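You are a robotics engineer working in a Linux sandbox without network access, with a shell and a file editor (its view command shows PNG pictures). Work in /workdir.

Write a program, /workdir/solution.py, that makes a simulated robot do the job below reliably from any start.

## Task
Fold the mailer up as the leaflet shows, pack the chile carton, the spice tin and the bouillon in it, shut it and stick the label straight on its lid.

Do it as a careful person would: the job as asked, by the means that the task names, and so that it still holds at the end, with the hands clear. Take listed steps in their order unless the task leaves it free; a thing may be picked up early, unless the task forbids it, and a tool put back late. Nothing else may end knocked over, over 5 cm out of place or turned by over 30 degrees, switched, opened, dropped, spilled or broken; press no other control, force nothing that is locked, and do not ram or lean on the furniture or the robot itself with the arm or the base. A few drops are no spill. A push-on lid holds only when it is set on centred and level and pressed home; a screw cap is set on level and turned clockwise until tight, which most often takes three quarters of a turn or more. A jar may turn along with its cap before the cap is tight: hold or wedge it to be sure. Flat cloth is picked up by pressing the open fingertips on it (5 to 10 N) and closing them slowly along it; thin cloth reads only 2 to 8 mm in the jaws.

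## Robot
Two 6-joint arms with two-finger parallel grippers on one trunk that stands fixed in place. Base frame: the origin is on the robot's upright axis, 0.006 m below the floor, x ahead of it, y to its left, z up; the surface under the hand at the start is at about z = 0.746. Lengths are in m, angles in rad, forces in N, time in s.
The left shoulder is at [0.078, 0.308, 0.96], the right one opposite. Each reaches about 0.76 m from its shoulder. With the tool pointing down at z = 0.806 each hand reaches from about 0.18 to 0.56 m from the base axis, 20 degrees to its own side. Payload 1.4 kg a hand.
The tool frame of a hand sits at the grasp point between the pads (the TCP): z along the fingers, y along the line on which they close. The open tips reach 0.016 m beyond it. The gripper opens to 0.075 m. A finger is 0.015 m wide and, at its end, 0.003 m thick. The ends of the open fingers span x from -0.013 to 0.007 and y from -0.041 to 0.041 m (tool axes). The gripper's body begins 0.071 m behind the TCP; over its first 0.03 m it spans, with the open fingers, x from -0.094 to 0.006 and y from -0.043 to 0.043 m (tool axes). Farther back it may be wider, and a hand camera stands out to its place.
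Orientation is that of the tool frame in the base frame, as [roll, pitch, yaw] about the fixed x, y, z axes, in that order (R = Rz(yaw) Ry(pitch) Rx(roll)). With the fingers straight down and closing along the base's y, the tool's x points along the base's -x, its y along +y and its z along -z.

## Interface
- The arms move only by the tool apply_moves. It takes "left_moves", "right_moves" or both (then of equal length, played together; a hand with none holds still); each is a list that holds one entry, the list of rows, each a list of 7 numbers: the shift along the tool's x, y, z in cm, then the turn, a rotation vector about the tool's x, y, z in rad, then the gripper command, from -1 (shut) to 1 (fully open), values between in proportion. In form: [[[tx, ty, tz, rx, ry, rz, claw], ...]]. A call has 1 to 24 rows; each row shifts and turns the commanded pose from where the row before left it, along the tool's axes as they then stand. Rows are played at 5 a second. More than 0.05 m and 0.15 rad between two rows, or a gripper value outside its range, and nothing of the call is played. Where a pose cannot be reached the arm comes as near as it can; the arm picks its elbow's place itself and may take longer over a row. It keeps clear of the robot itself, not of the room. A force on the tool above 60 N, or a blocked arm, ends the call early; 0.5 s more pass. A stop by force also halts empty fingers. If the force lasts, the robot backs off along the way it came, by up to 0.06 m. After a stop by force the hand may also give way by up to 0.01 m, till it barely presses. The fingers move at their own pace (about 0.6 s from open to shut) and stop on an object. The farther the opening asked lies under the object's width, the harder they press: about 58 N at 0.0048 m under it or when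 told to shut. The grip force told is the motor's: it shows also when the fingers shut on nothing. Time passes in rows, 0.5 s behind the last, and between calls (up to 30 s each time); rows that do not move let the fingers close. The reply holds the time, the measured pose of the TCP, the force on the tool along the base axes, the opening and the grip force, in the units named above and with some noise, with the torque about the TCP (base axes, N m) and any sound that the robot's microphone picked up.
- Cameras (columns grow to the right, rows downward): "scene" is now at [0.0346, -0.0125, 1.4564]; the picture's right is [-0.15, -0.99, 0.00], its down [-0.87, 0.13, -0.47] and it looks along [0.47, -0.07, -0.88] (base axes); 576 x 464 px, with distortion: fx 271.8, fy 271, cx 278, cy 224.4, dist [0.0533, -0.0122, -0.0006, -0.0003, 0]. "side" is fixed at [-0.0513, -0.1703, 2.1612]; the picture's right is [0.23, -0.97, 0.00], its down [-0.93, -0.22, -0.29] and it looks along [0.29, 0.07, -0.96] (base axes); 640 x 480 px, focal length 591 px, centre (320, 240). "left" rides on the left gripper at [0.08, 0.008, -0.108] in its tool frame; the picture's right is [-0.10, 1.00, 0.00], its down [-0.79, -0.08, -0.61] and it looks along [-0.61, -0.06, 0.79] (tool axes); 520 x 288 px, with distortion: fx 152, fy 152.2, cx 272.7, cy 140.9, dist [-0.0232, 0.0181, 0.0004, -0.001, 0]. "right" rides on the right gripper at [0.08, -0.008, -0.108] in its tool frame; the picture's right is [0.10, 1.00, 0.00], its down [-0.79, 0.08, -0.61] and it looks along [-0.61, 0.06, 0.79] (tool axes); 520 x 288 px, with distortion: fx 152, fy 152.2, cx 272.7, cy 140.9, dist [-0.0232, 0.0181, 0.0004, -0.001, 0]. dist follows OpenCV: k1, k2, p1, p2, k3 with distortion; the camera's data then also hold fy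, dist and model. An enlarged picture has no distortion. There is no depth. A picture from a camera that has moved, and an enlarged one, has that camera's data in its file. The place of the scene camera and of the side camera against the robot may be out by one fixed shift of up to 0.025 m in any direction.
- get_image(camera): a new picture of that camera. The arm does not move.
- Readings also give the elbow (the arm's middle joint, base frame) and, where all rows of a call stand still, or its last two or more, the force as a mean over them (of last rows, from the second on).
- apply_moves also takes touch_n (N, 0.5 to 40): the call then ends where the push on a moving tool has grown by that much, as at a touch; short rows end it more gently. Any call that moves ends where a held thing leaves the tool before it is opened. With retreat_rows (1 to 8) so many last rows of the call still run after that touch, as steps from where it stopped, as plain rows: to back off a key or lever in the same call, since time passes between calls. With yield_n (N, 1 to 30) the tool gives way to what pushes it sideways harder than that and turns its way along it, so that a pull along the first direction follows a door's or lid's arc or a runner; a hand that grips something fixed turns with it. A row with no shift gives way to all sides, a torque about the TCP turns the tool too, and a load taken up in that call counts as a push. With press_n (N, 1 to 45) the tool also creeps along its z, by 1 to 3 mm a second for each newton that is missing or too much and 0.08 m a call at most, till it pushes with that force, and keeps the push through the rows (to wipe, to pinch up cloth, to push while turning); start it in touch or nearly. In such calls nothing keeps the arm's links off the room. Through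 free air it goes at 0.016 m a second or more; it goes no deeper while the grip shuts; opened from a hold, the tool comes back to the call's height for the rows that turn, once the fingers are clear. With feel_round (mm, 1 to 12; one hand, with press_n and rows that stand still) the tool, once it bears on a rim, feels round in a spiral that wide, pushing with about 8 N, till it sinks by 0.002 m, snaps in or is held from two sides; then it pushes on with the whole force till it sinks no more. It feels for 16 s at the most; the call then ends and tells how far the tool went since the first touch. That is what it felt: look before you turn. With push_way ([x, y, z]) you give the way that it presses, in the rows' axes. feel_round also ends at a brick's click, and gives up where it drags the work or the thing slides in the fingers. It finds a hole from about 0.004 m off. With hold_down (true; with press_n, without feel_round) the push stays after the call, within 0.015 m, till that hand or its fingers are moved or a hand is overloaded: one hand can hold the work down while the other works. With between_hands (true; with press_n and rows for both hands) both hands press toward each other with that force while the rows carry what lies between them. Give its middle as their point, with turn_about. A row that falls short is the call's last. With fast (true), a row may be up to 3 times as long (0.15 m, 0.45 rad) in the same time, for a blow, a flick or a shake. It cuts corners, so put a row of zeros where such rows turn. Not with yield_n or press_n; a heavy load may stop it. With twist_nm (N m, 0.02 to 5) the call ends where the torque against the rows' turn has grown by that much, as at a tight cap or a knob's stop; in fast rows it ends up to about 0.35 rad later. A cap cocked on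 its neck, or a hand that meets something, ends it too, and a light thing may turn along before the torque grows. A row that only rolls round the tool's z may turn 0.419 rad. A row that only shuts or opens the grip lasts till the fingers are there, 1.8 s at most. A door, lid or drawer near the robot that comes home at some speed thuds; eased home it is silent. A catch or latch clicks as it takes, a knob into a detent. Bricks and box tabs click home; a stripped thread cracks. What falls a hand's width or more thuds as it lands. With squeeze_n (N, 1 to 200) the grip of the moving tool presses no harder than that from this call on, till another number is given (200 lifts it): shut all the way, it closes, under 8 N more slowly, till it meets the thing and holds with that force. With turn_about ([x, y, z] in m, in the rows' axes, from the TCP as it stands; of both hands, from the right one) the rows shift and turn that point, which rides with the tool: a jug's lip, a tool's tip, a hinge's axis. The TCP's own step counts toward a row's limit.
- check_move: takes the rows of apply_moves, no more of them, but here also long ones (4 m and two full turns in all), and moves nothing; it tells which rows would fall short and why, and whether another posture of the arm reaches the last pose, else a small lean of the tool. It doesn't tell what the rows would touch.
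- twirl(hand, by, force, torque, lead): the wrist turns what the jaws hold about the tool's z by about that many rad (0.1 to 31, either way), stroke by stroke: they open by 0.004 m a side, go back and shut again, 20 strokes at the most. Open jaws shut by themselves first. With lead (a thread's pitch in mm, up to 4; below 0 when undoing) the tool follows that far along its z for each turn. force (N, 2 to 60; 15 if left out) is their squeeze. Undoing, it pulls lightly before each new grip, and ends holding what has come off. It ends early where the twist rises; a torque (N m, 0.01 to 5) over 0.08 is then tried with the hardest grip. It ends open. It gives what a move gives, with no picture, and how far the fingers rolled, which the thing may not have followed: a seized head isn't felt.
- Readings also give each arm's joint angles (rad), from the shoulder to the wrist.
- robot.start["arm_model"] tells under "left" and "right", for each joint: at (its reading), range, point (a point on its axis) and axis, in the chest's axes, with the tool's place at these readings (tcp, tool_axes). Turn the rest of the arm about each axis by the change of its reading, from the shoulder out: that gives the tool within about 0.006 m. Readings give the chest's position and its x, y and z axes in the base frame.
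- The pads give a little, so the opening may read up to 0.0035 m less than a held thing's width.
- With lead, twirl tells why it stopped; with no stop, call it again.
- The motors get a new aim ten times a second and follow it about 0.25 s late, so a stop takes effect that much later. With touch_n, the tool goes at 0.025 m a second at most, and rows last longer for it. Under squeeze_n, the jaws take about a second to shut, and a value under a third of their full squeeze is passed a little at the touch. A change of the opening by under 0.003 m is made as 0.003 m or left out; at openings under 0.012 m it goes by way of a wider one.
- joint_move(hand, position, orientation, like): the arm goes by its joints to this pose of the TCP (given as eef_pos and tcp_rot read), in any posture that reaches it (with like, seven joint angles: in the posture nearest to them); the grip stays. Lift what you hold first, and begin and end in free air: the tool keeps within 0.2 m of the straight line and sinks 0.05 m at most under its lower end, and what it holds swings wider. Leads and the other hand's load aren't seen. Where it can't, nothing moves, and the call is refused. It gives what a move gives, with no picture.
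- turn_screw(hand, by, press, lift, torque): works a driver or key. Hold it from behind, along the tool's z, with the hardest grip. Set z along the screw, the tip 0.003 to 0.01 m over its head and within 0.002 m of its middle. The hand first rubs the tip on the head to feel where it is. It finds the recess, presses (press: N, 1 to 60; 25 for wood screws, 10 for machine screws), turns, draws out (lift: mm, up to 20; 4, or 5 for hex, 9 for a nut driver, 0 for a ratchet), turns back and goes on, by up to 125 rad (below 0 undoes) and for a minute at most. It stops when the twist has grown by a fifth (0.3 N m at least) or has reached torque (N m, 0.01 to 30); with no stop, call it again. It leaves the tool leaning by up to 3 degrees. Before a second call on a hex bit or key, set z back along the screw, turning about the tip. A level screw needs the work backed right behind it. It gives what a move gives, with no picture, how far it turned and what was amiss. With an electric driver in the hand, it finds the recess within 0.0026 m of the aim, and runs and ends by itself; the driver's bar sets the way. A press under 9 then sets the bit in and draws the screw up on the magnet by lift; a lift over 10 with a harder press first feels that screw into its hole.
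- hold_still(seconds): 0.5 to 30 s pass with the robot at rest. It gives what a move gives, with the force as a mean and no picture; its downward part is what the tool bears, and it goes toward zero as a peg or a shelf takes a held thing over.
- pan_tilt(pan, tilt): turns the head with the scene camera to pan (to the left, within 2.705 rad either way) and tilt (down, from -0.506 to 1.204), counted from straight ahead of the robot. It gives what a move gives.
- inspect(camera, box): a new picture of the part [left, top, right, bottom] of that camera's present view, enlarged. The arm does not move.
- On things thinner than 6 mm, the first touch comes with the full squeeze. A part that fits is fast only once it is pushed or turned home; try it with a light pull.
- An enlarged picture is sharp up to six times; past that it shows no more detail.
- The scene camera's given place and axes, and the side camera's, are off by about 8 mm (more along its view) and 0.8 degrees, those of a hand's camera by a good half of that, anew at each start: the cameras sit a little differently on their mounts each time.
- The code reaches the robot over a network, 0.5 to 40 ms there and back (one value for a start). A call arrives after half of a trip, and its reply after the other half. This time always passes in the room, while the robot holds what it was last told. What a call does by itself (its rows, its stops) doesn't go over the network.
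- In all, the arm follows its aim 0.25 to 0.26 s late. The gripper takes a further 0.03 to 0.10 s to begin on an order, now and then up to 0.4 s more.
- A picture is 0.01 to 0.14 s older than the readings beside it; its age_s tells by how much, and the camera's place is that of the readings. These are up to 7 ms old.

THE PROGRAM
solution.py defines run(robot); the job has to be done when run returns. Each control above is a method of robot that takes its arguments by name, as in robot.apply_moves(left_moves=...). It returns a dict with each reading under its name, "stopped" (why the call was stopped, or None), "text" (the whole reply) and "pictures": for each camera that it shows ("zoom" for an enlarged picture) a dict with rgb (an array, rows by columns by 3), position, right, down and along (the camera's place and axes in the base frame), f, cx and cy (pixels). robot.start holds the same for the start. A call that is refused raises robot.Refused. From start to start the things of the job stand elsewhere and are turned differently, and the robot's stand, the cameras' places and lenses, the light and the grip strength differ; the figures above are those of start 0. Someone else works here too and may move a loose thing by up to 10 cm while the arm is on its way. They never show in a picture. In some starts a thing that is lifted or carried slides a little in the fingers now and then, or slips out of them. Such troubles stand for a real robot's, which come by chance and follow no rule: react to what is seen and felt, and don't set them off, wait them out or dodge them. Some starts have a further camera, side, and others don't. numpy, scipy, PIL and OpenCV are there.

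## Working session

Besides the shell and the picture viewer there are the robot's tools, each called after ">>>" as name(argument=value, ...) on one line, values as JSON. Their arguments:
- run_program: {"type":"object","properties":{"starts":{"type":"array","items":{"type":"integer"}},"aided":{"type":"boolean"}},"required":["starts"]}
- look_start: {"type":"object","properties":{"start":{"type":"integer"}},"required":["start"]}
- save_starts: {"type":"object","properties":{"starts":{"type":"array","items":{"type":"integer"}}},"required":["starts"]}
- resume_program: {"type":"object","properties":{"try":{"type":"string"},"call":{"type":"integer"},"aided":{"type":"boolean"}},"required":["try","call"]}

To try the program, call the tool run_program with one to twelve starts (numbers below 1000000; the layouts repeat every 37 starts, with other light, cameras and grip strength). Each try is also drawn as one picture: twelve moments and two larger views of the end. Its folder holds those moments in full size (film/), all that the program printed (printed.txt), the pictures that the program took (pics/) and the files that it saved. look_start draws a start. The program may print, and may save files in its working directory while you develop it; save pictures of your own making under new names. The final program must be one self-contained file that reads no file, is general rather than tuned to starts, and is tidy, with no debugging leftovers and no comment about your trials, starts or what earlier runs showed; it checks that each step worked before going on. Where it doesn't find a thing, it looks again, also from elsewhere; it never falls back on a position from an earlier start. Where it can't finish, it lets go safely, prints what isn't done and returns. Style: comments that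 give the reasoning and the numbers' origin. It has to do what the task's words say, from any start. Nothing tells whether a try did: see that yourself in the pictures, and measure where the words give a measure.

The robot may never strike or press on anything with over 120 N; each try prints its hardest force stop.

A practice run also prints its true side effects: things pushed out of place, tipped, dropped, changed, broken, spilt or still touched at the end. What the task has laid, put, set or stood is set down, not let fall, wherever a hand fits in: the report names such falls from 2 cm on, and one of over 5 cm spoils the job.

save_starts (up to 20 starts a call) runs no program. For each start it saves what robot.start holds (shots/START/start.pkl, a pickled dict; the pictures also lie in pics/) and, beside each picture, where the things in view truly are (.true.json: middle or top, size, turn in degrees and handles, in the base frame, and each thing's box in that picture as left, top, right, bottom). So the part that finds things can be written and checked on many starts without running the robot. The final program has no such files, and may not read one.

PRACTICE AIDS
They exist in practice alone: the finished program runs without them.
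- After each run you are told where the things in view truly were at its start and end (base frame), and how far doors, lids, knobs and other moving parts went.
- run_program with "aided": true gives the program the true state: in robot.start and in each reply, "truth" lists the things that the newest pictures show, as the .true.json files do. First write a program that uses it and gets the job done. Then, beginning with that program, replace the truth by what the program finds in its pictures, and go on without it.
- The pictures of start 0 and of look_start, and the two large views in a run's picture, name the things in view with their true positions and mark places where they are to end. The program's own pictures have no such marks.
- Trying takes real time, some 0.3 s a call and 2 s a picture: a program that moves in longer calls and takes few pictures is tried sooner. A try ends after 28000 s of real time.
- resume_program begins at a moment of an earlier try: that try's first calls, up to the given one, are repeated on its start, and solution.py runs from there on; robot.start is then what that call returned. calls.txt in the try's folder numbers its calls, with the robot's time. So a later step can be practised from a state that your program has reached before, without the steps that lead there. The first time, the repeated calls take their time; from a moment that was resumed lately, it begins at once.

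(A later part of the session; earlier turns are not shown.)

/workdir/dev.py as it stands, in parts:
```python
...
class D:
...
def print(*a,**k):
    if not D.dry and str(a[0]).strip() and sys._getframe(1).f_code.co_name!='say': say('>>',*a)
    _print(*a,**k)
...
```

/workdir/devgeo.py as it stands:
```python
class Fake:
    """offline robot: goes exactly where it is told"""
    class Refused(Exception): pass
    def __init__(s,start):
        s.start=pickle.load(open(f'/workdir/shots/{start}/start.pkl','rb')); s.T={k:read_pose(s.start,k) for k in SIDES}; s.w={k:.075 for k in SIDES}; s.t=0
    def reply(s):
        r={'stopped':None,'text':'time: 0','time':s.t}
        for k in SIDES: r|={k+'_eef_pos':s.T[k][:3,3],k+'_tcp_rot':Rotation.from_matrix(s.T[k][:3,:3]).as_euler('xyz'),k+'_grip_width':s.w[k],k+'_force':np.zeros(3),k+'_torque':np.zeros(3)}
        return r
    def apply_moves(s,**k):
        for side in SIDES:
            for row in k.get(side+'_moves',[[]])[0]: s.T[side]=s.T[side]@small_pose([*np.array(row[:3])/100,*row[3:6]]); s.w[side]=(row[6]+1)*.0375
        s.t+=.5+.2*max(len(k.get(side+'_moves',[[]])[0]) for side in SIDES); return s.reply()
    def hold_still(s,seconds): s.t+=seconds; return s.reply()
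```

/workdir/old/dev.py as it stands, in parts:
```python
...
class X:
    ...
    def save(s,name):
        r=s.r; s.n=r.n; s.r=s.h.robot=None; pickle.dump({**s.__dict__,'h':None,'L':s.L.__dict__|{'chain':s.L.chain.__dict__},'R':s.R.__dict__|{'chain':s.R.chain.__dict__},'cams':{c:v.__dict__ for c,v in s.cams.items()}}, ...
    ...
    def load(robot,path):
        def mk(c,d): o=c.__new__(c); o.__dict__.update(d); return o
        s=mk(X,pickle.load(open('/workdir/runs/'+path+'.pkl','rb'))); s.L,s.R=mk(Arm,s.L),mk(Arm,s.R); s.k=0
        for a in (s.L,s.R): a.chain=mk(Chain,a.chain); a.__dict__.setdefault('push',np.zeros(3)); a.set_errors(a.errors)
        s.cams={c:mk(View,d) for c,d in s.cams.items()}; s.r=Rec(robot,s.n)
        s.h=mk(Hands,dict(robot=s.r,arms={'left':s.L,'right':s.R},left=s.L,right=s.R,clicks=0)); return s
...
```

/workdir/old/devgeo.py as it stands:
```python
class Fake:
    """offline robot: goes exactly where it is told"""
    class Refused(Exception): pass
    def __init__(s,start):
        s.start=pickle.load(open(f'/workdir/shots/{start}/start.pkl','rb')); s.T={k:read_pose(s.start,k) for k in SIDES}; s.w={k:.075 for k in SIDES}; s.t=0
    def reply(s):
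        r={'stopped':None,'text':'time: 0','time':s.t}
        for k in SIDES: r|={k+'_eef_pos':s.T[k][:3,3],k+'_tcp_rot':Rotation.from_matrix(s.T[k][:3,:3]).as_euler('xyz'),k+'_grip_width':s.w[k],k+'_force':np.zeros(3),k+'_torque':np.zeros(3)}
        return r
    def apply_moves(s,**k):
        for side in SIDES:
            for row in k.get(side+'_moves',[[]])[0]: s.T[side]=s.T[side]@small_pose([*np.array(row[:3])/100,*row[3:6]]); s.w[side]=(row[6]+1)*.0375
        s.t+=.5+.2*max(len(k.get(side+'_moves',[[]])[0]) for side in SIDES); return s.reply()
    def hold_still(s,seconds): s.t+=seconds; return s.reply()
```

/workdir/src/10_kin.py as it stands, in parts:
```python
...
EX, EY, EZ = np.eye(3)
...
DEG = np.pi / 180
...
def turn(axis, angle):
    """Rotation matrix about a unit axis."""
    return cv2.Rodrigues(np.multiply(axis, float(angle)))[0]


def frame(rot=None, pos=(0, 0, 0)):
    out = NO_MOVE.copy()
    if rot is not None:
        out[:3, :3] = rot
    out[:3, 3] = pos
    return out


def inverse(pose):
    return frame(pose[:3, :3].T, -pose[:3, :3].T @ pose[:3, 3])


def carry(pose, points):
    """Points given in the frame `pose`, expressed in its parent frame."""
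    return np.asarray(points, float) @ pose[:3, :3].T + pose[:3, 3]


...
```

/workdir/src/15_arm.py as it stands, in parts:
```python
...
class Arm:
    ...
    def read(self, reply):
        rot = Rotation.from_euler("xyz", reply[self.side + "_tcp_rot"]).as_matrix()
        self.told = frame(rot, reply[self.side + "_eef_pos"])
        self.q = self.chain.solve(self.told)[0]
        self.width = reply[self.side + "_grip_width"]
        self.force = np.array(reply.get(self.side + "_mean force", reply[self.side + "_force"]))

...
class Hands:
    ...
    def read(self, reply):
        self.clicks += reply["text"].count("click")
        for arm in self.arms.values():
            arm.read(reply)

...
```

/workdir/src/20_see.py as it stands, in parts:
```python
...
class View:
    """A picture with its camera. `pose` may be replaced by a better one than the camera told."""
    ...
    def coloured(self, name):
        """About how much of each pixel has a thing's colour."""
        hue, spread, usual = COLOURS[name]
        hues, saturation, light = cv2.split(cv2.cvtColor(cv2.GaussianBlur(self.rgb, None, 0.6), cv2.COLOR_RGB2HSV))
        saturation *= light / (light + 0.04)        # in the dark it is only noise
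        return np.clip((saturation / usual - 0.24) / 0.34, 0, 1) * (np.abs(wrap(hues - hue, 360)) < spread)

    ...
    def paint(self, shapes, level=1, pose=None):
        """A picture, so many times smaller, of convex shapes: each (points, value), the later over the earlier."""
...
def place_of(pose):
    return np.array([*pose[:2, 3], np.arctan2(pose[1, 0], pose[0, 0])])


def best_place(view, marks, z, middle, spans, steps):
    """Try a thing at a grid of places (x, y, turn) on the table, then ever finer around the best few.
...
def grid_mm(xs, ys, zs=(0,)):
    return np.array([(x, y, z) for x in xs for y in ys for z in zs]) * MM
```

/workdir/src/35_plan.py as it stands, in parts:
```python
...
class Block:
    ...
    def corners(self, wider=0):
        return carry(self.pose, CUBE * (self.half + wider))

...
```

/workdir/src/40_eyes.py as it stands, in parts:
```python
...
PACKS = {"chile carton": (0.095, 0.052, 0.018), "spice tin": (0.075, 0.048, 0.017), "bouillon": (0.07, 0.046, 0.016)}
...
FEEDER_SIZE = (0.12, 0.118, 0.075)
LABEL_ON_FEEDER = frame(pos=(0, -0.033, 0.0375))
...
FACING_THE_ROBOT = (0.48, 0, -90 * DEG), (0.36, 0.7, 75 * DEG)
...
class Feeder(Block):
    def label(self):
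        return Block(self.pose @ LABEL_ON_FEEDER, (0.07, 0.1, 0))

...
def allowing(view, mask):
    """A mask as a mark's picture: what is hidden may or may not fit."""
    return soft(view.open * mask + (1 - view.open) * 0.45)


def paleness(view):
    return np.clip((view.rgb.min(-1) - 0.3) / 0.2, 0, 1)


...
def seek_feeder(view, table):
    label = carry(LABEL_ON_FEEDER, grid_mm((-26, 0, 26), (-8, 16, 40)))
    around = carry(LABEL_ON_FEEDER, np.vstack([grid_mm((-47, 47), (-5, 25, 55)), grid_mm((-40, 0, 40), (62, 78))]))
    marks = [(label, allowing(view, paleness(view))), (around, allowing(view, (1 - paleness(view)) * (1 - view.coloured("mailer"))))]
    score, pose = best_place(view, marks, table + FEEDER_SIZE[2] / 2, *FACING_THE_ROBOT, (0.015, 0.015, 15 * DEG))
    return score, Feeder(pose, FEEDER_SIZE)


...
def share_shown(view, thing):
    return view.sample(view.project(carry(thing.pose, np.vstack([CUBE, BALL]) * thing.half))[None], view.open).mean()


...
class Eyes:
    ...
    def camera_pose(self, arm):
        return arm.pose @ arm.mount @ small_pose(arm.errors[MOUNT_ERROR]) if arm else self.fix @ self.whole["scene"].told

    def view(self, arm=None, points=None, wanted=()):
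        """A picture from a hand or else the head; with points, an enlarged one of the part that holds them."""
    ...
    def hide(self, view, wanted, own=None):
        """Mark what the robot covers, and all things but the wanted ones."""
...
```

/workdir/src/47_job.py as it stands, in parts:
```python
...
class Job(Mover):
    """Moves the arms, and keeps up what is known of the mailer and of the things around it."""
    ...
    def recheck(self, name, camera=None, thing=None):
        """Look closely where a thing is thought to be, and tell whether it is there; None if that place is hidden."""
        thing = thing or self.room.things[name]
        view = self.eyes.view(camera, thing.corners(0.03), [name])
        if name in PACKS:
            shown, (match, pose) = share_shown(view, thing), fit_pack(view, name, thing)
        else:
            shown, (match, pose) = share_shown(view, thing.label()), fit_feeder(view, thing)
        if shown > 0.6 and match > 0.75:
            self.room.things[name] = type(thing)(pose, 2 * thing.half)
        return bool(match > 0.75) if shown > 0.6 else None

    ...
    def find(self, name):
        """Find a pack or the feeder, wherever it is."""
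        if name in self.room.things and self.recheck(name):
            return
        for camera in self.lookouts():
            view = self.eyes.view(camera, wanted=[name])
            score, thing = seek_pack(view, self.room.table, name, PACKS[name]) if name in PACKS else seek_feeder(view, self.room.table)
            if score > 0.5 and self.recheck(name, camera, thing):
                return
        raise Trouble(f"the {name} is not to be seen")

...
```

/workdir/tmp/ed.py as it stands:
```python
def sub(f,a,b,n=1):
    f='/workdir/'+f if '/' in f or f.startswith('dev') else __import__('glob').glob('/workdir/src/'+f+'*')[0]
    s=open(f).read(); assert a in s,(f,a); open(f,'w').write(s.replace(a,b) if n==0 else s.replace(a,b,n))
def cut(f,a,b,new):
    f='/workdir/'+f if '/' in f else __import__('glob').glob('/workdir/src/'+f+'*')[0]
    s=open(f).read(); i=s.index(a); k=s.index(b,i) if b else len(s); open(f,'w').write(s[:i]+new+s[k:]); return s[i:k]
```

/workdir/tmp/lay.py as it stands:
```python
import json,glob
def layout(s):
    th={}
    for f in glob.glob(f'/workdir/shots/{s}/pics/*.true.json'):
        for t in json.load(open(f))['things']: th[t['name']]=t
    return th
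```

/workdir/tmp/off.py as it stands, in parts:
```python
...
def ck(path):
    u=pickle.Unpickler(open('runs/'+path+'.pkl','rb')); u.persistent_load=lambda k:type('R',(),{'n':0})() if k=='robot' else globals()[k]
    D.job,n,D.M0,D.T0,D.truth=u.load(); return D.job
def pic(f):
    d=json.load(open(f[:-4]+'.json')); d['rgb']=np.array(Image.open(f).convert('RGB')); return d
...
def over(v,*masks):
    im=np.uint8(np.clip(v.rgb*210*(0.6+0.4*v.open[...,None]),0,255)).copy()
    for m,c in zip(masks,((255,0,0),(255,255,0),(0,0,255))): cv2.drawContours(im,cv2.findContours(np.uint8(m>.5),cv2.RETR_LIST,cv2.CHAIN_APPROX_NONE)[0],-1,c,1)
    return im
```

```bash
cd /workdir && grep -n "recheck label" runs/05[4-9]_*/log.txt | awk -F: '{print $1,$3}' | sed 's/runs.//;s/.log.txt//' | awk '{k=$1; if(c[k]++<3) print}' | cut -c1-100; sed -n 1,91p src/40_eyes.py; sed -n 108,190p src/40_eyes.py
```

```text
054_start0 7 recheck label feeder None True 0.82
054_start0 91 recheck label feeder None True 1.00 err 0,1,0/-0
054_start27 7 recheck label feeder None True 0.98
054_start27 90 recheck label feeder None True 0.99 err 0,4,0/-0
054_start3 7 recheck label feeder None True 0.80
054_start31 7 recheck label feeder None True 0.81
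054_start31 91 recheck label feeder None True 0.99 err 0,2,0/-0
055_start0 8 recheck label feeder None True 0.81
055_start0 94 recheck label feeder None True 0.80 err -883,-85,0/-70
055_start27 8 recheck label feeder None True 0.75
055_start27 93 recheck label feeder None True 0.76 err -914,-175,0/36
055_start3 8 recheck label feeder None True 0.82
055_start3 94 recheck label feeder None True 0.99 err 1,1,0/-0
055_start31 8 recheck label feeder None True 0.81
055_start31 94 recheck label feeder None True 1.00 err 1,2,0/0
057_start0 8 recheck label feeder None True 0.82
057_start0 93 recheck label feeder None True 1.00 err 0,1,0/-0
057_start0 113 recheck label feeder None True 0.99 err 0,1,0/-0
057_start27 8 recheck label feeder None True 0.98
057_start27 92 recheck label feeder None True 0.99 err 0,4,0/-0
057_start27 102 recheck label feeder None True 0.99 err 0,3,0/-0
057_start3 8 recheck label feeder None True 0.82
057_start3 93 recheck label feeder None True 0.80 err -754,485,0/-17
057_start3 107 recheck label feeder None True 0.76 err -751,484,0/-16
057_start31 8 recheck label feeder None True 0.81
057_start31 94 recheck label feeder None True 0.99 err 0,2,0/0
057_start31 105 recheck label feeder None True 0.95 err 0,2,0/-0
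058_start3 107 recheck label feeder None True 0.76 err -751,484,0/-16
059_start31 278 recheck label feeder None True 0.92 err 0,2,0/-0
059_start31 297 recheck label feeder None True 1.00 err 0,2,0/-0
059_start31 326 recheck label feeder None True 0.97 err 0,2,0/-0
# ------------------------------------------------------------ finding things

PACKS = {"chile carton": (0.095, 0.052, 0.018), "spice tin": (0.075, 0.048, 0.017), "bouillon": (0.07, 0.046, 0.016)}
# The label is 70 x 100 mm. It lies on the dark feeder, and its front 24 mm stick out over the peeling edge.
FEEDER_SIZE = (0.12, 0.118, 0.075)
LABEL_ON_FEEDER = frame(pos=(0, -0.033, 0.0375))
LABEL_CORNERS = grid_mm((-35, 35), (-50, 50))
# The leaflet is an A3 board that leans back by 30 degrees, with two rows of five teal drawings.
LEAFLET_FACE = frame(turn(EX, 60 * DEG))
# The middle and half the extent (x, y, turn) of all the places where a thing may be.
ANYWHERE = (0.48, 0, 0), (0.36, 0.7, np.pi)
FACING_THE_ROBOT = (0.48, 0, -90 * DEG), (0.36, 0.7, 75 * DEG)

BALL = np.array([unit(way) for way in grid_mm(*[(-1, 0, 1)] * 3) if way.any()])


class Feeder(Block):
    def label(self):
        return Block(self.pose @ LABEL_ON_FEEDER, (0.07, 0.1, 0))

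    def distance(self, points):
        return np.minimum(super().distance(points), self.label().distance(points) - 5 * MM)


def around(points, radius):
    return (points[:, None] + radius * BALL).reshape(-1, 3)


def allowing(view, mask):
    """A mask as a mark's picture: what is hidden may or may not fit."""
    return soft(view.open * mask + (1 - view.open) * 0.45)


def paleness(view):
    return np.clip((view.rgb.min(-1) - 0.3) / 0.2, 0, 1)


def seek_leaflet(view, table):
    columns = np.arange(-160, 161, 80)
    drawings = carry(LEAFLET_FACE, grid_mm([*(columns - 14), *(columns + 14)], (55, 75, 182, 202)))
    paper = carry(LEAFLET_FACE, grid_mm(range(-200, 201, 40), (14, 148, 255)))
    red, green, _ = cv2.split(soft(view.rgb))
    greener = cv2.morphologyEx((green - red) / (green + red + 0.1), cv2.MORPH_TOPHAT, np.ones((31, 31)))
    marks = [(drawings, allowing(view, greener > 0.04)), (paper, allowing(view, paleness(view) * (greener < 0.04)))]
    score, foot = best_place(view, marks, table, (0.7, -0.3, -90 * DEG), (0.3, 0.5, 45 * DEG), (0.015, 0.015, 5 * DEG))
    return score, Block(foot @ LEAFLET_FACE @ frame(pos=(0, 0.15, -0.04)), (0.43, 0.31, 0.1))


def seek_feeder(view, table):
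    label = carry(LABEL_ON_FEEDER, grid_mm((-26, 0, 26), (-8, 16, 40)))
    around = carry(LABEL_ON_FEEDER, np.vstack([grid_mm((-47, 47), (-5, 25, 55)), grid_mm((-40, 0, 40), (62, 78))]))
    marks = [(label, allowing(view, paleness(view))), (around, allowing(view, (1 - paleness(view)) * (1 - view.coloured("mailer"))))]
    score, pose = best_place(view, marks, table + FEEDER_SIZE[2] / 2, *FACING_THE_ROBOT, (0.015, 0.015, 15 * DEG))
    return score, Feeder(pose, FEEDER_SIZE)


def seek_pack(view, table, name, size):
    half, colour = np.divide(size, 2), filled(view.coloured(name), 5)
    top = grid_mm((-750, -250, 250, 750), (-600, 0, 600), (1000,)) * half
    beside = np.vstack([grid_mm((-1, 1), (0,)), grid_mm((-0.6, 0.6), (-1, 1))]) / MM * (half + 0.02)
    marks = [(top, allowing(view, colour)), (beside, allowing(view, 1 - colour))]
    score, pose = best_place(view, marks, table + half[2], ANYWHERE[0], (*ANYWHERE[1][:2], np.pi / 2), (0.015, 0.015, 30 * DEG))
    return score, Block(pose, size)


def seek_mailer(view, mailer, region):
    dots = np.vstack([carry(mailer.folded()[name], dots) for name, dots in PANEL_DOTS.items()])
    marks = [(dots, allowing(view, view.coloured("mailer")))]
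    return best_place(view, marks, mailer.pose[2, 3], *region, (0.025, 0.025, 10 * DEG))


def fit_shape(view, target, pose, corners, free=(0, 1, 5)):
    """Fit a convex shape's pose to a picture of it; `free` tells which of small_pose's numbers may change.
    Gives the likeness and the pose."""
    def posed(changes):
        return pose @ small_pose(np.eye(6)[:, free] @ changes)

    def draw(changes, level):
        return view.paint([(carry(posed(changes), corners), 1)], level)

    pixel = view.pixel_size(pose)
    steps, spreads = np.repeat([[pixel, pixel / np.abs(corners).max()], [0.02, 0.3]], 3, axis=1)[:, free]
    levels = np.clip(np.array([6, 6, 3, 1.5, 0.7]) * MM / pixel, 1, 24).astype(int)
    changes = fit_picture(view, target, draw, steps, spreads, levels)
    return likeness(view, target, draw(changes, 2), 2), posed(changes)


def share_shown(view, thing):
    return view.sample(view.project(carry(thing.pose, np.vstack([CUBE, BALL]) * thing.half))[None], view.open).mean()


def fit_mailer(view, mailer, creases, unsure):
    """Fit the mailer's place and some creases to a picture. `unsure` creases are first tried over their whole range.
    Gives the likeness and a new Mailer."""
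    target, eye = view.coloured("mailer"), view.pose[:3, 3]

    def changed(changes):
        angles = dict(mailer.angles)
        for name, change in zip(creases, changes[3:]):
            # The two creases of a wall's top are only 7 mm apart, and share one angle.
            for part in {name, name.replace("inner wall", "wall top")}:
                angles[part] += change
        return Mailer(mailer.pose @ on_table(*changes[:3]), angles)

    def draw(changes, level):
        return view.paint(changed(changes).looks(eye), level)

    def misfit(changes):
        return np.sum(soft(wanted - weight * draw(changes, 3)) ** 2)

    steps = view.pixel_size(mailer.pose) / np.array([1, 1, 0.2] + [DEG * LEVERS.get(name, 0.07) for name in creases])
    spreads = np.array([0.005, 0.005, 0.03] + [2] * len(creases))
    weight, wanted = view.shrunk(view.open, 3), view.shrunk(target * view.open, 3)
    changes = fit_picture(view, target, draw, steps, spreads, (12, 6))
    for name in unsure:
        index = 3 + creases.index(name)
        tried = np.tile(changes, (55, 1))
        tried[:-1, index] = np.linspace(-40 if "ear" in name else -5, 115, 54) - mailer.angles[name]
        changes = min(tried, key=misfit)
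    changes = fit_picture(view, target, draw, steps, spreads, (6, 3, 2)[not unsure:], changes)
    return likeness(view, target, draw(changes, 3), 3), changed(changes)


class Eyes:
    """Takes pictures, with the cameras' errors taken out and with what is in the way marked."""

    def __init__(self, hands, room):
        self.hands, self.room = hands, room
        self.fix = NO_MOVE      # takes the scene camera's told pose to its true one
        self.whole = {}         # each camera's first whole picture

    def camera_pose(self, arm):
        return arm.pose @ arm.mount @ small_pose(arm.errors[MOUNT_ERROR]) if arm else self.fix @ self.whole["scene"].told

    def view(self, arm=None, points=None, wanted=()):
        """A picture from a hand or else the head; with points, an enlarged one of the part that holds them."""
        camera = arm.side if arm else "scene"
        whole = self.whole.get(camera)
        if points is None:
            picture = self.hands.robot.get_image(camera=camera)["pictures"][camera]
        else:
            pixels = whole.project(points, self.camera_pose(arm))
            box = np.clip([pixels.min(0), pixels.max(0)], [(0, 0), (20, 20)], [whole.size - 20, whole.size])
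            picture = self.hands.robot.inspect(camera=camera, box=box.astype(int).ravel().tolist())["pictures"]["zoom"]
        view = View(picture, whole and whole.white)
        self.whole.setdefault(camera, view)
        if arm and not whole:
            arm.mount = inverse(arm.told @ TIP) @ view.told
        view.pose = self.camera_pose(arm)
        return self.hide(view, wanted, arm)

    def hide(self, view, wanted, own=None):
        """Mark what the robot covers, and all things but the wanted ones."""
        shapes = [thing.corners(5 * MM + self.room.slack / 3) for name, thing in self.room.things.items() if name not in wanted]
        if own is None:
            shapes += [grid_mm((0, 168), (y, y + 150), (920,)) for y in range(-450, 450, 150)]
            shapes += [carry(inverse(flap.back), PANELS[flap.name][3]) for flap in raised_flaps(self.room.mailer) if wanted]
        for arm in self.hands.arms.values():
            points = carry(arm.pose, HAND_POINTS + arm.width * HAND_SPREAD)
            parts = [(points[finger], 2 * MM if arm is own else 5 * MM) for finger in FINGERS]
            if arm is not own:
                (balls, radii), (_, joints, axes) = arm_balls(arm, arm.q + arm.offsets), arm.chain.links(arm.q + arm.offsets)
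                crook = joints[2] + 0.07 * unit(np.cross(joints[3] - joints[2], axes[2]))       # the forearm is L-shaped
                parts += [(points[FINGERS[1][-1] + 1:], 8 * MM), (balls[7:12], radii[7:12, None, None] + 0.012),
                          (np.array([crook, joints[3]]), 0.04), (np.array([crook, *joints[1:3]]), 0.045)]
            shapes += [around(middles, size + (arm is not own) * self.room.slack / 3) for middles, size in parts]
        view.open = 1 - view.paint([(shape, 1) for shape in shapes])
        return view
```

```bash
cd /workdir && cat src/20_see.py; cat tmp/off.py; ls runs/057_start3/pics | head -30 | tr '\n' ' '; ls shots | wc -l
```

```text
# ------------------------------------------------------------------ pictures

# Hue and its spread (degrees) and the usual saturation of the coloured things.
COLOURS = {"mailer": (184, 34, 0.53), "chile carton": (4, 22, 0.62), "spice tin": (108, 34, 0.4), "bouillon": (46, 18, 0.75)}


class View:
    """A picture with its camera. `pose` may be replaced by a better one than the camera told."""

    def __init__(self, picture, white=None):
        # The brightest tenth of a picture is the pale table top: scaling that to 1 takes out exposure and colour cast.
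        colours = picture["rgb"][::3, ::3].reshape(-1, 3).astype(float)
        self.white = np.median(colours[colours.sum(1) >= np.percentile(colours.sum(1), 90)], axis=0) if white is None else white
        self.rgb = (picture["rgb"] / (self.white + 1)).astype(np.float32)
        axes = np.column_stack([picture[key] for key in ("right", "down", "along")])
        self.told = frame(Rotation.from_matrix(axes).as_matrix(), picture["position"])
        self.pose = self.told
        self.focal = np.array([picture["f"], picture.get("fy", picture["f"])])
        self.centre = np.array([picture["cx"], picture["cy"]]) - 0.5     # pixel centres lie at halves
        self.dist = np.array(picture.get("dist", np.zeros(5)), float)
        self.size = np.array(self.rgb.shape[1::-1])
        self.open = np.ones(self.rgb.shape[:2], np.float32)      # 0 where something is in the way

    def project(self, points, pose=None):
        """Pixels of points; those behind or far beside the camera fall outside the picture."""
        local = carry(inverse(self.pose if pose is None else pose), points)
        depth = np.maximum(local[..., 2], 0.45 * np.hypot(local[..., 0], local[..., 1]) + 1e-9)
        x, y = local[..., 0] / depth, local[..., 1] / depth
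        k1, k2, p1, p2, k3 = self.dist
        r2 = x * x + y * y
        gain = 1 + r2 * (k1 + r2 * (k2 + r2 * k3))
        bent = [x * gain + 2 * p1 * x * y + p2 * (r2 + 2 * x * x), y * gain + p1 * (r2 + 2 * y * y) + 2 * p2 * x * y]
        return np.stack(bent, -1) * self.focal + self.centre

    def ray(self, pixel):
        """A pixel's direction in the camera's axes, scaled to a depth of one."""
        flat = ((pixel - self.centre) / self.focal).reshape(1, 1, 2)
        return np.append(cv2.undistortPoints(flat, np.eye(3), self.dist), 1)

    def pixel_size(self, pose):
        return np.linalg.norm(self.pose[:3, 3] - pose[:3, 3]) / self.focal[0]

    def shows(self, pixels, border=1):
        return np.all((pixels >= border) & (pixels <= self.size - 1 - border), axis=-1)

    def sample(self, pixels, image=None):
        """Bilinear values at a rows x columns x 2 array of pixels."""
        pixels = np.clip(pixels, -9, 9999).astype(np.float32)
        return cv2.remap(self.rgb if image is None else image, pixels[..., 0], pixels[..., 1], cv2.INTER_LINEAR)

    def coloured(self, name):
        """About how much of each pixel has a thing's colour."""
        hue, spread, usual = COLOURS[name]
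        hues, saturation, light = cv2.split(cv2.cvtColor(cv2.GaussianBlur(self.rgb, None, 0.6), cv2.COLOR_RGB2HSV))
        saturation *= light / (light + 0.04)        # in the dark it is only noise
        return np.clip((saturation / usual - 0.24) / 0.34, 0, 1) * (np.abs(wrap(hues - hue, 360)) < spread)

    def shrunk(self, image, level):
        return cv2.resize(image, tuple(self.size // level), interpolation=cv2.INTER_AREA)

    def paint(self, shapes, level=1, pose=None):
        """A picture, so many times smaller, of convex shapes: each (points, value), the later over the earlier."""
        size = self.size // level * min(2 * level, 6)
        pixels = (self.project(np.vstack([points for points, _ in shapes]), pose) + 0.5) * size / self.size - 0.5
        corners, first, image = np.int32(16 * pixels), 0, np.zeros(size[::-1], np.uint8)
        for points, value in shapes:
            cv2.fillConvexPoly(image, cv2.convexHull(corners[first:first + len(points)]), 255 * value, shift=4)
            first += len(points)
        return self.shrunk(image, level) * np.float32(1 / 255)


def soft(image, by=1):
    return cv2.GaussianBlur(image.astype(np.float32), None, by)


def filled(image, width):
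    """A mask with its gaps (print, mostly) closed."""
    return cv2.morphologyEx(image, cv2.MORPH_CLOSE, cv2.getStructuringElement(cv2.MORPH_ELLIPSE, (width, width)))


def fit_picture(view, target, draw, steps, spreads, levels, start=None):
    """The changes with which draw(changes, level) is most like the target picture: Gauss-Newton, from coarse to fine.

    `steps` are changes that move an edge by about a pixel, `spreads` how large the changes are expected to be."""
    start = np.zeros(len(steps)) if start is None else start
    changes, firmness = start.copy(), 1 / np.square(spreads)
    for level in levels:
        weight, wanted = view.shrunk(view.open, level), view.shrunk(target * view.open, level)
        nudges = np.diag(steps) * level
        slopes = np.array([soft(weight * (draw(changes + nudge, level) - draw(changes - nudge, level))).ravel()
                           / np.float32(2 * nudge.sum()) for nudge in nudges])
        normal = slopes @ slopes.T + np.diag(firmness)
        for _ in range(3):
            miss = soft(wanted - weight * draw(changes, level)).ravel()
            change = np.linalg.solve(normal + np.diag(0.3 / nudges.sum(0) ** 2), slopes @ miss - firmness * (changes - start))
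            changes += np.clip(change, -2 * nudges.sum(0), 2 * nudges.sum(0))
    return changes


def likeness(view, target, drawn, level):
    """How much a drawn shape and the target have in common where the view is open, 0 to 1."""
    wanted, drawn = view.shrunk(target * view.open, level), drawn * view.shrunk(view.open, level)
    return np.minimum(wanted, drawn).sum() / (np.maximum(wanted, drawn).sum() + 1)


def on_table(x, y, yaw, z=0):
    return frame(turn(EZ, yaw), (x, y, z))


def place_of(pose):
    return np.array([*pose[:2, 3], np.arctan2(pose[1, 0], pose[0, 0])])


def best_place(view, marks, z, middle, spans, steps):
    """Try a thing at a grid of places (x, y, turn) on the table, then ever finer around the best few.

    A mark is (points on the thing, a picture that is 1 where such points may lie). Gives the score, 0 to 1, and the pose."""
    def best_at(xs, ys, yaw):
        shifts = np.stack(np.meshgrid(xs, ys, z, indexing="ij"), -1).reshape(-1, 1, 3)
        shares = [view.sample(view.project(shifts + points @ turn(EZ, yaw).T), image).mean(1) for points, image in marks]
        scores = np.prod(shares, axis=0)
        return scores.max(), (*shifts[scores.argmax(), 0, :2], yaw)

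    def best_for_each_turn(middle, spans, steps):
        xs, ys, yaws = (at + np.arange(-span, span + step / 2, step) for at, span, step in zip(middle, spans, steps))
        return [best_at(xs, ys, yaw) for yaw in yaws]

    places, steps = best_for_each_turn(middle, spans, steps), np.array(steps)
    for keep in (12, 2):
        places = [max(best_for_each_turn(place, steps, steps / 3)) for _, place in sorted(places)[-keep:]]
        steps = steps / 3
    score, place = max(places)
    return score, on_table(*place, z)


def grid_mm(xs, ys, zs=(0,)):
    return np.array([(x, y, z) for x in xs for y in ys for z in zs]) * MM


import glob,os,json
os.chdir('/workdir'); os.environ['OMP_NUM_THREADS']=os.environ['OPENBLAS_NUM_THREADS']='1'
exec(compile(''.join(open(f).read() for f in sorted(glob.glob('src/[0-9]*.py'))+['dev.py']),'solution.py','exec'))
D.dry=True; D.keep=False
def ck(path):
    u=pickle.Unpickler(open('runs/'+path+'.pkl','rb')); u.persistent_load=lambda k:type('R',(),{'n':0})() if k=='robot' else globals()[k]
    D.job,n,D.M0,D.T0,D.truth=u.load(); return D.job
def pic(f):
    d=json.load(open(f[:-4]+'.json')); d['rgb']=np.array(Image.open(f).convert('RGB')); return d
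def lookf(f):
    d,m,creases,unsure,true=pickle.load(open(f,'rb')); v=View.__new__(View); v.__dict__=d
    v.rgb=(cv2.imdecode(d['rgb'],1)/(v.white+1)).astype(np.float32); v.open=cv2.imdecode(d['open'],0)/np.float32(255)
    return v,Mailer(**m),creases,unsure,true and Mailer(**true)
def over(v,*masks):
    im=np.uint8(np.clip(v.rgb*210*(0.6+0.4*v.open[...,None]),0,255)).copy()
    for m,c in zip(masks,((255,0,0),(255,255,0),(0,0,255))): cv2.drawContours(im,cv2.findContours(np.uint8(m>.5),cv2.RETR_LIST,cv2.CHAIN_APPROX_NONE)[0],-1,c,1)
    return im
000_left.json 000_left.png 000_right.json 000_right.png 000_scene.json 000_scene.png 000_side.json 000_side.png 004_scene.json 004_scene.png 005_scene.json 005_scene.png 006_right.json 006_right.png 007_scene.json 007_scene.png 008_zoom.json 008_zoom.png 009_zoom.json 009_zoom.png 010_left.json 010_left.png 012_left.json 012_left.png 015_left.json 015_left.png 017_left.json 017_left.png 019_left.json 019_left.png 37
```

```bash
cd /workdir && cat > tmp/t1.py <<'E'
exec(open('tmp/off.py').read())
ims=[]
for run,n in (('057_start3',92),('055_start27',92),('057_start31',7),('055_start0',93)):
    j=ck(run+'/calibrate'); v=View(pic(f'runs/{run}/pics/{n:03d}_scene.png')); v.pose=j.eyes.camera_pose(None); j.eyes.hide(v,['label feeder',*PACKS])
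    s,f=seek_feeder(v,j.room.table); print(s,place_of(f.pose), D.truth['label']['centre'])
    ims.append(over(v,v.paint([(f.corners(),1)]),v.paint([(f.label().corners(),1)])))
Image.fromarray(np.vstack([np.hstack(ims[:2]),np.hstack(ims[2:])])).save('tmp/a.png')
E
python3 tmp/t1.py
```

```text
Traceback (most recent call last):
  File "/workdir/tmp/t1.py", line 4, in <module>
    j=ck(run+'/calibrate'); v=View(pic(f'runs/{run}/pics/{n:03d}_scene.png')); v.pose=j.eyes.camera_pose(None); j.eyes.hide(v,['label feeder',*PACKS])
                                   ~~~^^^^^^^^^^^^^^^^^^^^^^^^^^^^^^^^^^^^^^
  File "<string>", line 9, in pic
FileNotFoundError: [Errno 2] No such file or directory: 'runs/057_start3/pics/092_scene.json'
```

View /workdir/tmp/a.png

```text
The path /workdir/tmp/a.png does not exist. Please provide a valid path.
```

```bash
cd /workdir && ls runs/057_start3/pics | grep -c png; ls runs/057_start3/pics/*png | tail -3; sed -i "s/for run,n in .*/for run,n in (('057_start3',7),('055_start27',7),('057_start31',7),('055_start0',7)):/; s/j.eyes.hide(v,.*/[a.__setattr__('q',a.roughly(j.rest_pose(a))[0]) for a in (j.left,j.right)]; j.eyes.hide(v,['label feeder',*PACKS])/" tmp/t1.py; python3 tmp/t1.py
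```

```text
92
runs/057_start3/pics/233_zoom.png
runs/057_start3/pics/241_zoom.png
runs/057_start3/pics/242_zoom.png
0.8254784 [ 0.7567  0.3733 -1.5999] [0.369, -0.452, 0.817]
0.78705245 [ 0.4917 -0.3167 -0.3491] [0.497, -0.35, 0.813]Traceback (most recent call last):
  File "/workdir/tmp/t1.py", line 4, in <module>
    j=ck(run+'/calibrate'); v=View(pic(f'runs/{run}/pics/{n:03d}_scene.png')); v.pose=j.eyes.camera_pose(None); [a.__setattr__('q',a.roughly(j.rest_pose(a))[0]) for a in (j.left,j.right)]; j.eyes.hide(v,['label feeder',*PACKS])
                                   ~~~^^^^^^^^^^^^^^^^^^^^^^^^^^^^^^^^^^^^^^
  File "<string>", line 9, in pic
FileNotFoundError: [Errno 2] No such file or directory: 'runs/057_start31/pics/007_scene.json'
```

View /workdir/tmp/a.png

```text
The path /workdir/tmp/a.png does not exist. Please provide a valid path.
```

```bash
cd /workdir && ls runs/057_start31/pics/*scene.png runs/055_start0/pics/*scene.png | tr '\n' ' '; sed -i "s#pic(f'runs/{run}/pics/{n:03d}_scene.png')#pic(sorted(glob.glob(f'runs/{run}/pics/00?_scene.png'))[-1])#" tmp/t1.py; python3 tmp/t1.py
```

```text
runs/055_start0/pics/000_scene.png runs/055_start0/pics/004_scene.png runs/055_start0/pics/006_scene.png runs/055_start0/pics/007_scene.png runs/055_start0/pics/110_scene.png runs/055_start0/pics/111_scene.png runs/055_start0/pics/113_scene.png runs/055_start0/pics/115_scene.png runs/055_start0/pics/117_scene.png runs/055_start0/pics/121_scene.png runs/055_start0/pics/154_scene.png runs/055_start0/pics/170_scene.png runs/055_start0/pics/186_scene.png runs/057_start31/pics/000_scene.png runs/057_start31/pics/005_scene.png runs/057_start31/pics/006_scene.png runs/057_start31/pics/008_scene.png runs/057_start31/pics/111_scene.png runs/057_start31/pics/113_scene.png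 runs/057_start31/pics/115_scene.png runs/057_start31/pics/117_scene.png runs/057_start31/pics/119_scene.png runs/057_start31/pics/128_scene.png 0.8254784 [ 0.7567  0.3733 -1.5999] [0.369, -0.452, 0.817]
0.78691435 [ 0.5867 -0.09   -2.4435] [0.497, -0.35, 0.813]
0.9155259 [ 0.435  -0.3933 -1.5999] [0.389, -0.405, 0.811]
0.8150234 [ 0.8283  0.465  -0.1745] [0.462, -0.351, 0.821]
```

View /workdir/tmp/a.png

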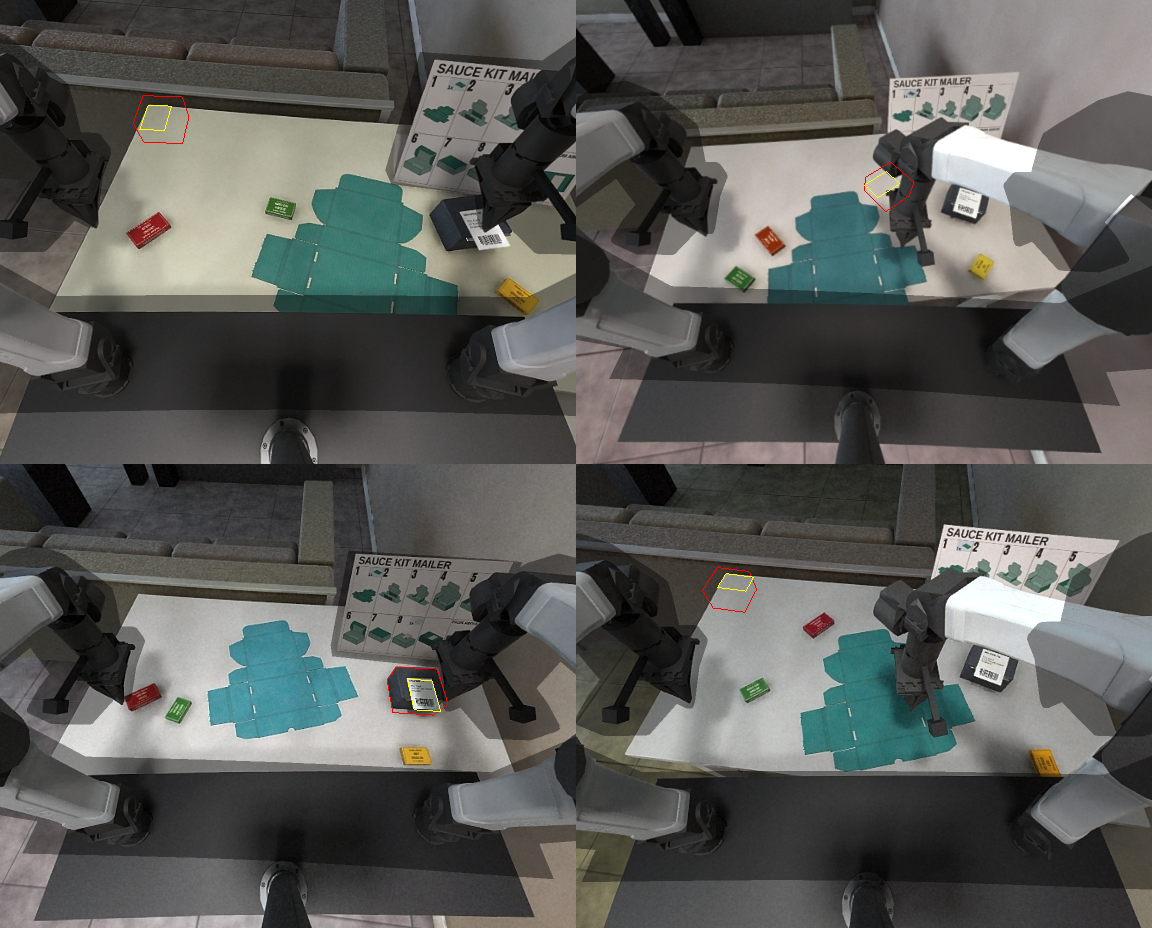

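```bash
cd /workdir && python3 - <<'E'
exec(open('tmp/ed.py').read())
cut('40','def seek_feeder','def seek_pack','''def seek_feeder(view, table):
    """A pale patch with dark on three sides, and the pale table beyond that."""
    pale, dark = allowing(view, paleness(view)), allowing(view, (1 - paleness(view)) * (1 - view.coloured("mailer")))
    marks = [(grid_mm((-26, 0, 26), (-8, 16, 40)), pale), (grid_mm((-40, 0, 40), (62, 78)), dark),
             *((grid_mm((x,), (-5, 25, 55)), dark) for x in (-47, 47)), (grid_mm((-125, 125), (-40, 10, 60), (-40,)), pale)]
    score, pose = best_place(view, [(carry(LABEL_ON_FEEDER, points), picture) for points, picture in marks],
                             table + FEEDER_SIZE[2] / 2, *FACING_THE_ROBOT, (0.012, 0.012, 15 * DEG))
    return score, Feeder(pose, FEEDER_SIZE)


''')
sub('47','''        if shown > 0.6 and match > 0.75:
            self.room.things[name] = type(thing)(pose, 2 * thing.half)
        return bool(match > 0.75) if shown > 0.6 else None''','''        found = bool(match > (0.75 if name in PACKS else 0.87)) if shown > 0.6 else None
        if found:
            self.room.things[name] = type(thing)(pose, 2 * thing.half)
        return found''')
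sub('47','if score > 0.5 and self.recheck','if score > 0.3 and self.recheck')
E
ls shots/0 shots/0/pics; cat tmp/hdr.py
```

```text
shots/0:
pics
start.pkl

shots/0/pics:
000_left.json
000_left.png
000_left.true.json
000_right.json
000_right.png
000_right.true.json
000_scene.json
000_scene.png
000_scene.true.json
000_side.json
000_side.png
000_side.true.json
import glob,os
os.chdir('/workdir'); os.environ['OMP_NUM_THREADS']=os.environ['OPENBLAS_NUM_THREADS']='1'
exec(compile(''.join(open(f).read() for f in sorted(glob.glob('src/[0-9]*.py'))+['dev.py','devgeo.py','tmp/lay.py']),'solution.py','exec'))
D.dry=True
LF={n:(T[0] if isinstance(T,tuple) else T) for n,T in (lambda L:L.items() if isinstance(L,dict) else enumerate(L))(pickle.load(open('tmp/leaflets.pkl','rb')))}
def _look(s,expected={}): s.mailer.angles|=expected
Job.look=_look; Job.find=lambda s,n:None; Job.recheck=lambda *a:True
Eyes.view=lambda *a,**k:None
def fit_pack(v,n,b,free=0): return 1,b.pose
BOX={'front wall':87,'back wall':87}
for s in SIDES: BOX|={s+' front ear':90,s+' back ear':90,s+' outer wall':90,s+' wall top':90,s+' inner wall':90}
def fake(pos=(.42,0),yaw=-90,angles=None,n=None):
    j=D.job=Job(Rec(Fake(31))); j.room.slack=0; z=.74
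    if n is not None:
        L=layout(n); z=L['mailer']['centre'][2]
        if pos is None: pos,yaw=L['mailer']['centre'][:2],L['mailer']['yaw']
        P=lambda k:frame(turn(EZ,L[k]['yaw']*DEG),L[k]['centre'])
        j.room.things={k:Block(P(k),PACKS[k]) for k in PACKS}|{'label feeder':Feeder(P('label')@inverse(LABEL_ON_FEEDER),FEEDER_SIZE),'leaflet':Block(LF[n]@LEAFLET_FACE@frame(pos=(0,.15,-.04)),(.43,.31,.1))}
    j.mailer.pose=on_table(*pos,yaw*DEG,z); j.mailer.angles|=angles or {}; j.room.table=z-.0015
    j.hands.move({a:Step(j.rest_pose(a),opening=0) for a in (j.left,j.right)},by_joints=True); return j
def bare_table(j,arm):
    T=inverse(j.room.things['leaflet'].pose@inverse(LEAFLET_FACE@frame(pos=(0,.15,-.04)))); y=j.room.things['leaflet'].pose[1,3]
    return lambda P:bool(np.all((P[:,1]<y+.95)&(P[:,1]>y-.2)&(P[:,0]>.2)))
```

```bash
cd /workdir && cat > tmp/t2.py <<'E'
exec(open('tmp/off.py').read()); exec(open('tmp/lay.py').read())
out=[]
for n in range(37):
    st=pickle.load(open(f'shots/{n}/start.pkl','rb')); r=type('R',(),{'start':st,'Refused':Exception})(); j=Job(r)
    v=View(st['pictures']['scene']); j.eyes.hide(v,['label feeder']); t=time.time()
    s,f=seek_feeder(v,j.room.table); L=layout(n)['label']; e=np.linalg.norm(f.label().pose[:2,3]-L['centre'][:2])
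    T=Feeder(frame(turn(EZ,L['yaw']*DEG),L['centre'])@inverse(LABEL_ON_FEEDER),FEEDER_SIZE)
    out.append(f"{n}:{s:.2f}/{e*1000:.0f}/{share_shown(v,T.label()):.1f}")
print(*out,time.time()-t)
E
python3 tmp/t2.py
```

```text
0:0.20/541/0.0 1:0.12/512/0.3 2:0.77/30/1.0 3:0.31/461/0.1 4:0.18/149/0.4 5:0.29/397/0.0 6:0.74/9/1.0 7:0.22/170/0.1 8:0.17/416/0.4 9:0.22/101/0.6 10:0.38/38/0.9 11:0.09/1040/0.0 12:0.19/638/0.0 13:0.15/530/0.2 14:0.23/586/0.3 15:0.69/20/1.0 16:0.12/368/0.0 17:0.24/882/0.2 18:0.22/902/0.0 19:0.16/869/0.9 20:0.84/13/1.0 21:0.21/539/0.4 22:0.19/579/0.1 23:0.43/27/0.9 24:0.35/22/1.0 25:0.92/7/1.0 26:0.62/10/0.9 27:0.23/29/0.4 28:0.27/473/0.0 29:0.89/9/1.0 30:0.15/991/0.0 31:0.60/14/1.0 32:0.19/554/0.5 33:0.21/237/0.3 34:0.37/7/0.7 35:0.96/19/1.0 36:0.25/113/0.6 0.2434709072113037
```

```bash
cd /workdir
cat src/49_place.py; sed -n 1,22p src/10_kin.py; grep -n "label()" src/*.py
```

```text
# ----------------------------------------------------- making room for the work

PANEL_MARKS = {name: np.vstack([PANEL_DOTS[name][::2], *(np.linspace(a, b, int(np.linalg.norm(b - a) / 0.02) + 1, endpoint=False)
                                                         for a, b in zip(panel[3], np.roll(panel[3], 1, axis=0)))])
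               for name, panel in PANELS.items()}
# Where fingers come down beside the blank to raise a wall.
LANDINGS = {"front wall": grid_mm((20, 50, 80), (-150,)), "back wall": grid_mm((-180, -215, -250), (175, 205, 235)),
            "left outer wall": grid_mm((-265,), (-20, 10, 40)), "right outer wall": grid_mm((265,), (-20, 10, 40))}


def footprint(mailer):
    return np.vstack([carry(mailer.folded()[name], marks) for name, marks in PANEL_MARKS.items()]) * (1, 1, 0)


def work_area(mailer):
    """The table that has to be bare, in the mailer's frame."""
    return np.vstack([footprint(mailer), *(spots for name, spots in LANDINGS.items() if mailer.angles[name] < 70)])


def gap_to(thing, points):
    """From a thing to the nearest of some points on the table."""
    return min(thing.distance(points + up * EZ).min() for up in (5 * MM, 0.07))


def awkwardness(job, pose, area):
    """Both arms can do all their folds with the lid pointing away from the robot and the floor about 0.41 m ahead.
    The feeder and the leaflet must stay where they are; a pack in the way only costs time."""
    x, y, yaw = place_of(pose)
    total = ((x - 0.412) / 0.022) ** 2 + (y / 0.075) ** 2 + (wrap(yaw / DEG + 88, 360) / 6) ** 2
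    for name, thing in job.room.things.items():
        gap = gap_to(thing, carry(pose, area))
        total += 0.8 * (gap < 0.025) if name in PACKS else np.interp(gap, (-0.05, 0.012, 0.03, 0.09), (500, 10, 2, 0))
    return total


def choose_work_place(job, area):
    return min((on_table(x, y, yaw * DEG, job.mailer.pose[2, 3]) for x in np.arange(0.38, 0.435, 0.01)
                for y in np.arange(-0.15, 0.25, 0.015) for yaw in (-94, -88, -82, -76)), key=lambda pose: awkwardness(job, pose, area))


def clear_paths(job):
    """Ways to the work place, the clearest first."""
    def cost(path):
        points = np.vstack([carry(pose, marks) for pose in path[1:]])
        return len(path) + sum(shortfall(thing.distance(points), 20) * (0.05 if name in PACKS else 3) for name, thing in job.room.things.items())

    marks = footprint(job.mailer) + 5 * MM * EZ
    return sorted((slide_path(job.mailer.pose, job.work_place, bulge) for bulge in grid_mm(*[(-100, -50, 0, 50, 100)] * 2)[:, :2]), key=cost)


def can_follow(job, path):
    while len(path) > 1 and (grip := slide_grip(job, path, ignored=PACKS)):
        path = path[len(grip[job.left]) - 1:]
    return len(path) == 1


def on_front_wall(mailer, arm, x, lean, radius=40, angle=None):
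    """The pose of a hand that has the front wall between its fingers."""
    wall = mailer.pose @ mailer.folded(angle and {"front wall": angle})["front wall"]
    rot = turn(EZ, arm.sign * lean * DEG) @ pointing(EY, arm.sign * EX)
    return wall @ frame(rot, np.array([arm.sign * x, -66.5 - radius, 0]) * MM)


def drag(job, path):
    """Once the front wall is up, it is the mailer's handle."""
    def dragging(arm):
        def make(x, lean):
            def at(pose, radius=38):
                return on_front_wall(Mailer(pose, job.mailer.angles), arm, x, lean, radius)

            return [Step(at(path[0], 85), opening=0.03), Step(at(path[0])), *(Step(at(pose), opening=0) for pose in path[::-2][::-1]),
                    Step(at(path[-1]), opening=0.03, rows=5), Step(at(path[-1], 85))]

        return Manoeuvre(arm, make, {"front wall": 50}, x=(15, 0, 60), lean=(15, 0, 38))

    manoeuvre = job.easiest(dragging(arm) for arm in (job.left, job.right))[1]
    arm, (above, on, *steps) = manoeuvre.arm, manoeuvre.steps()
    job.reach(arm, above)
    job.look_if_still()
    job.move(arm, [on], rest=0)
    job.grip(arm, 35)
    job.move(arm, steps, pace=0.012)
    arm.holding, job.mailer.pose = False, path[-1]


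def making_room(job):
    """See where the things are now, bring the mailer to a good place, and move the packs out of the way."""
    def bring():
        flat, paths = job.mailer.angles["front wall"] < 60, clear_paths(job)
        path = next((path for path in paths[:15] if flat and can_follow(job, path)), paths[0])
        clear(np.vstack([carry(pose, footprint(job.mailer)) for pose in path[1:]] + [carry(job.work_place, area)]))
        if flat:
            slide_blank(job, slide_grip(job, path))
        else:
            drag(job, path)

    def clear(points):
        def is_clear(name):
            job.update(name)
            return gap_to(job.room.things[name], points) > 0.008

        for name in PACKS:
            if name in job.room.things and gap_to(job.room.things[name], points) < 0.008:
                insist(job, f"move the {name} out of the way", lambda: is_clear(name), lambda: set_aside(job, name, points), tries=5)

    for name in sorted(job.room.things.keys() - {"leaflet"}):
        job.update(name)
    area = work_area(job.mailer)
    job.work_place = choose_work_place(job, area)
    insist(job, "bring the mailer within reach", lambda: awkwardness(job, job.mailer.pose, area) < awkwardness(job, job.work_place, area) + 1.7,
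           bring, tries=8)
    clear(carry(job.mailer.pose, area))


from functools import lru_cache
from itertools import product

import cv2
import numpy as np
from scipy.optimize import least_squares
from scipy.spatial.transform import Rotation

SIDES = ("left", "right")
EX, EY, EZ = np.eye(3)
NO_MOVE = np.eye(4)
MM = 0.001
DEG = np.pi / 180


class Trouble(Exception):
    """A step has failed and could not be put right."""


# ---------------------------------------------------------------- geometry

def unit(v):
src/40_eyes.py:22:        return np.minimum(super().distance(points), self.label().distance(points) - 5 * MM)
src/47_job.py:30:            shown, (match, pose) = share_shown(view, thing.label()), fit_feeder(view, thing)
```

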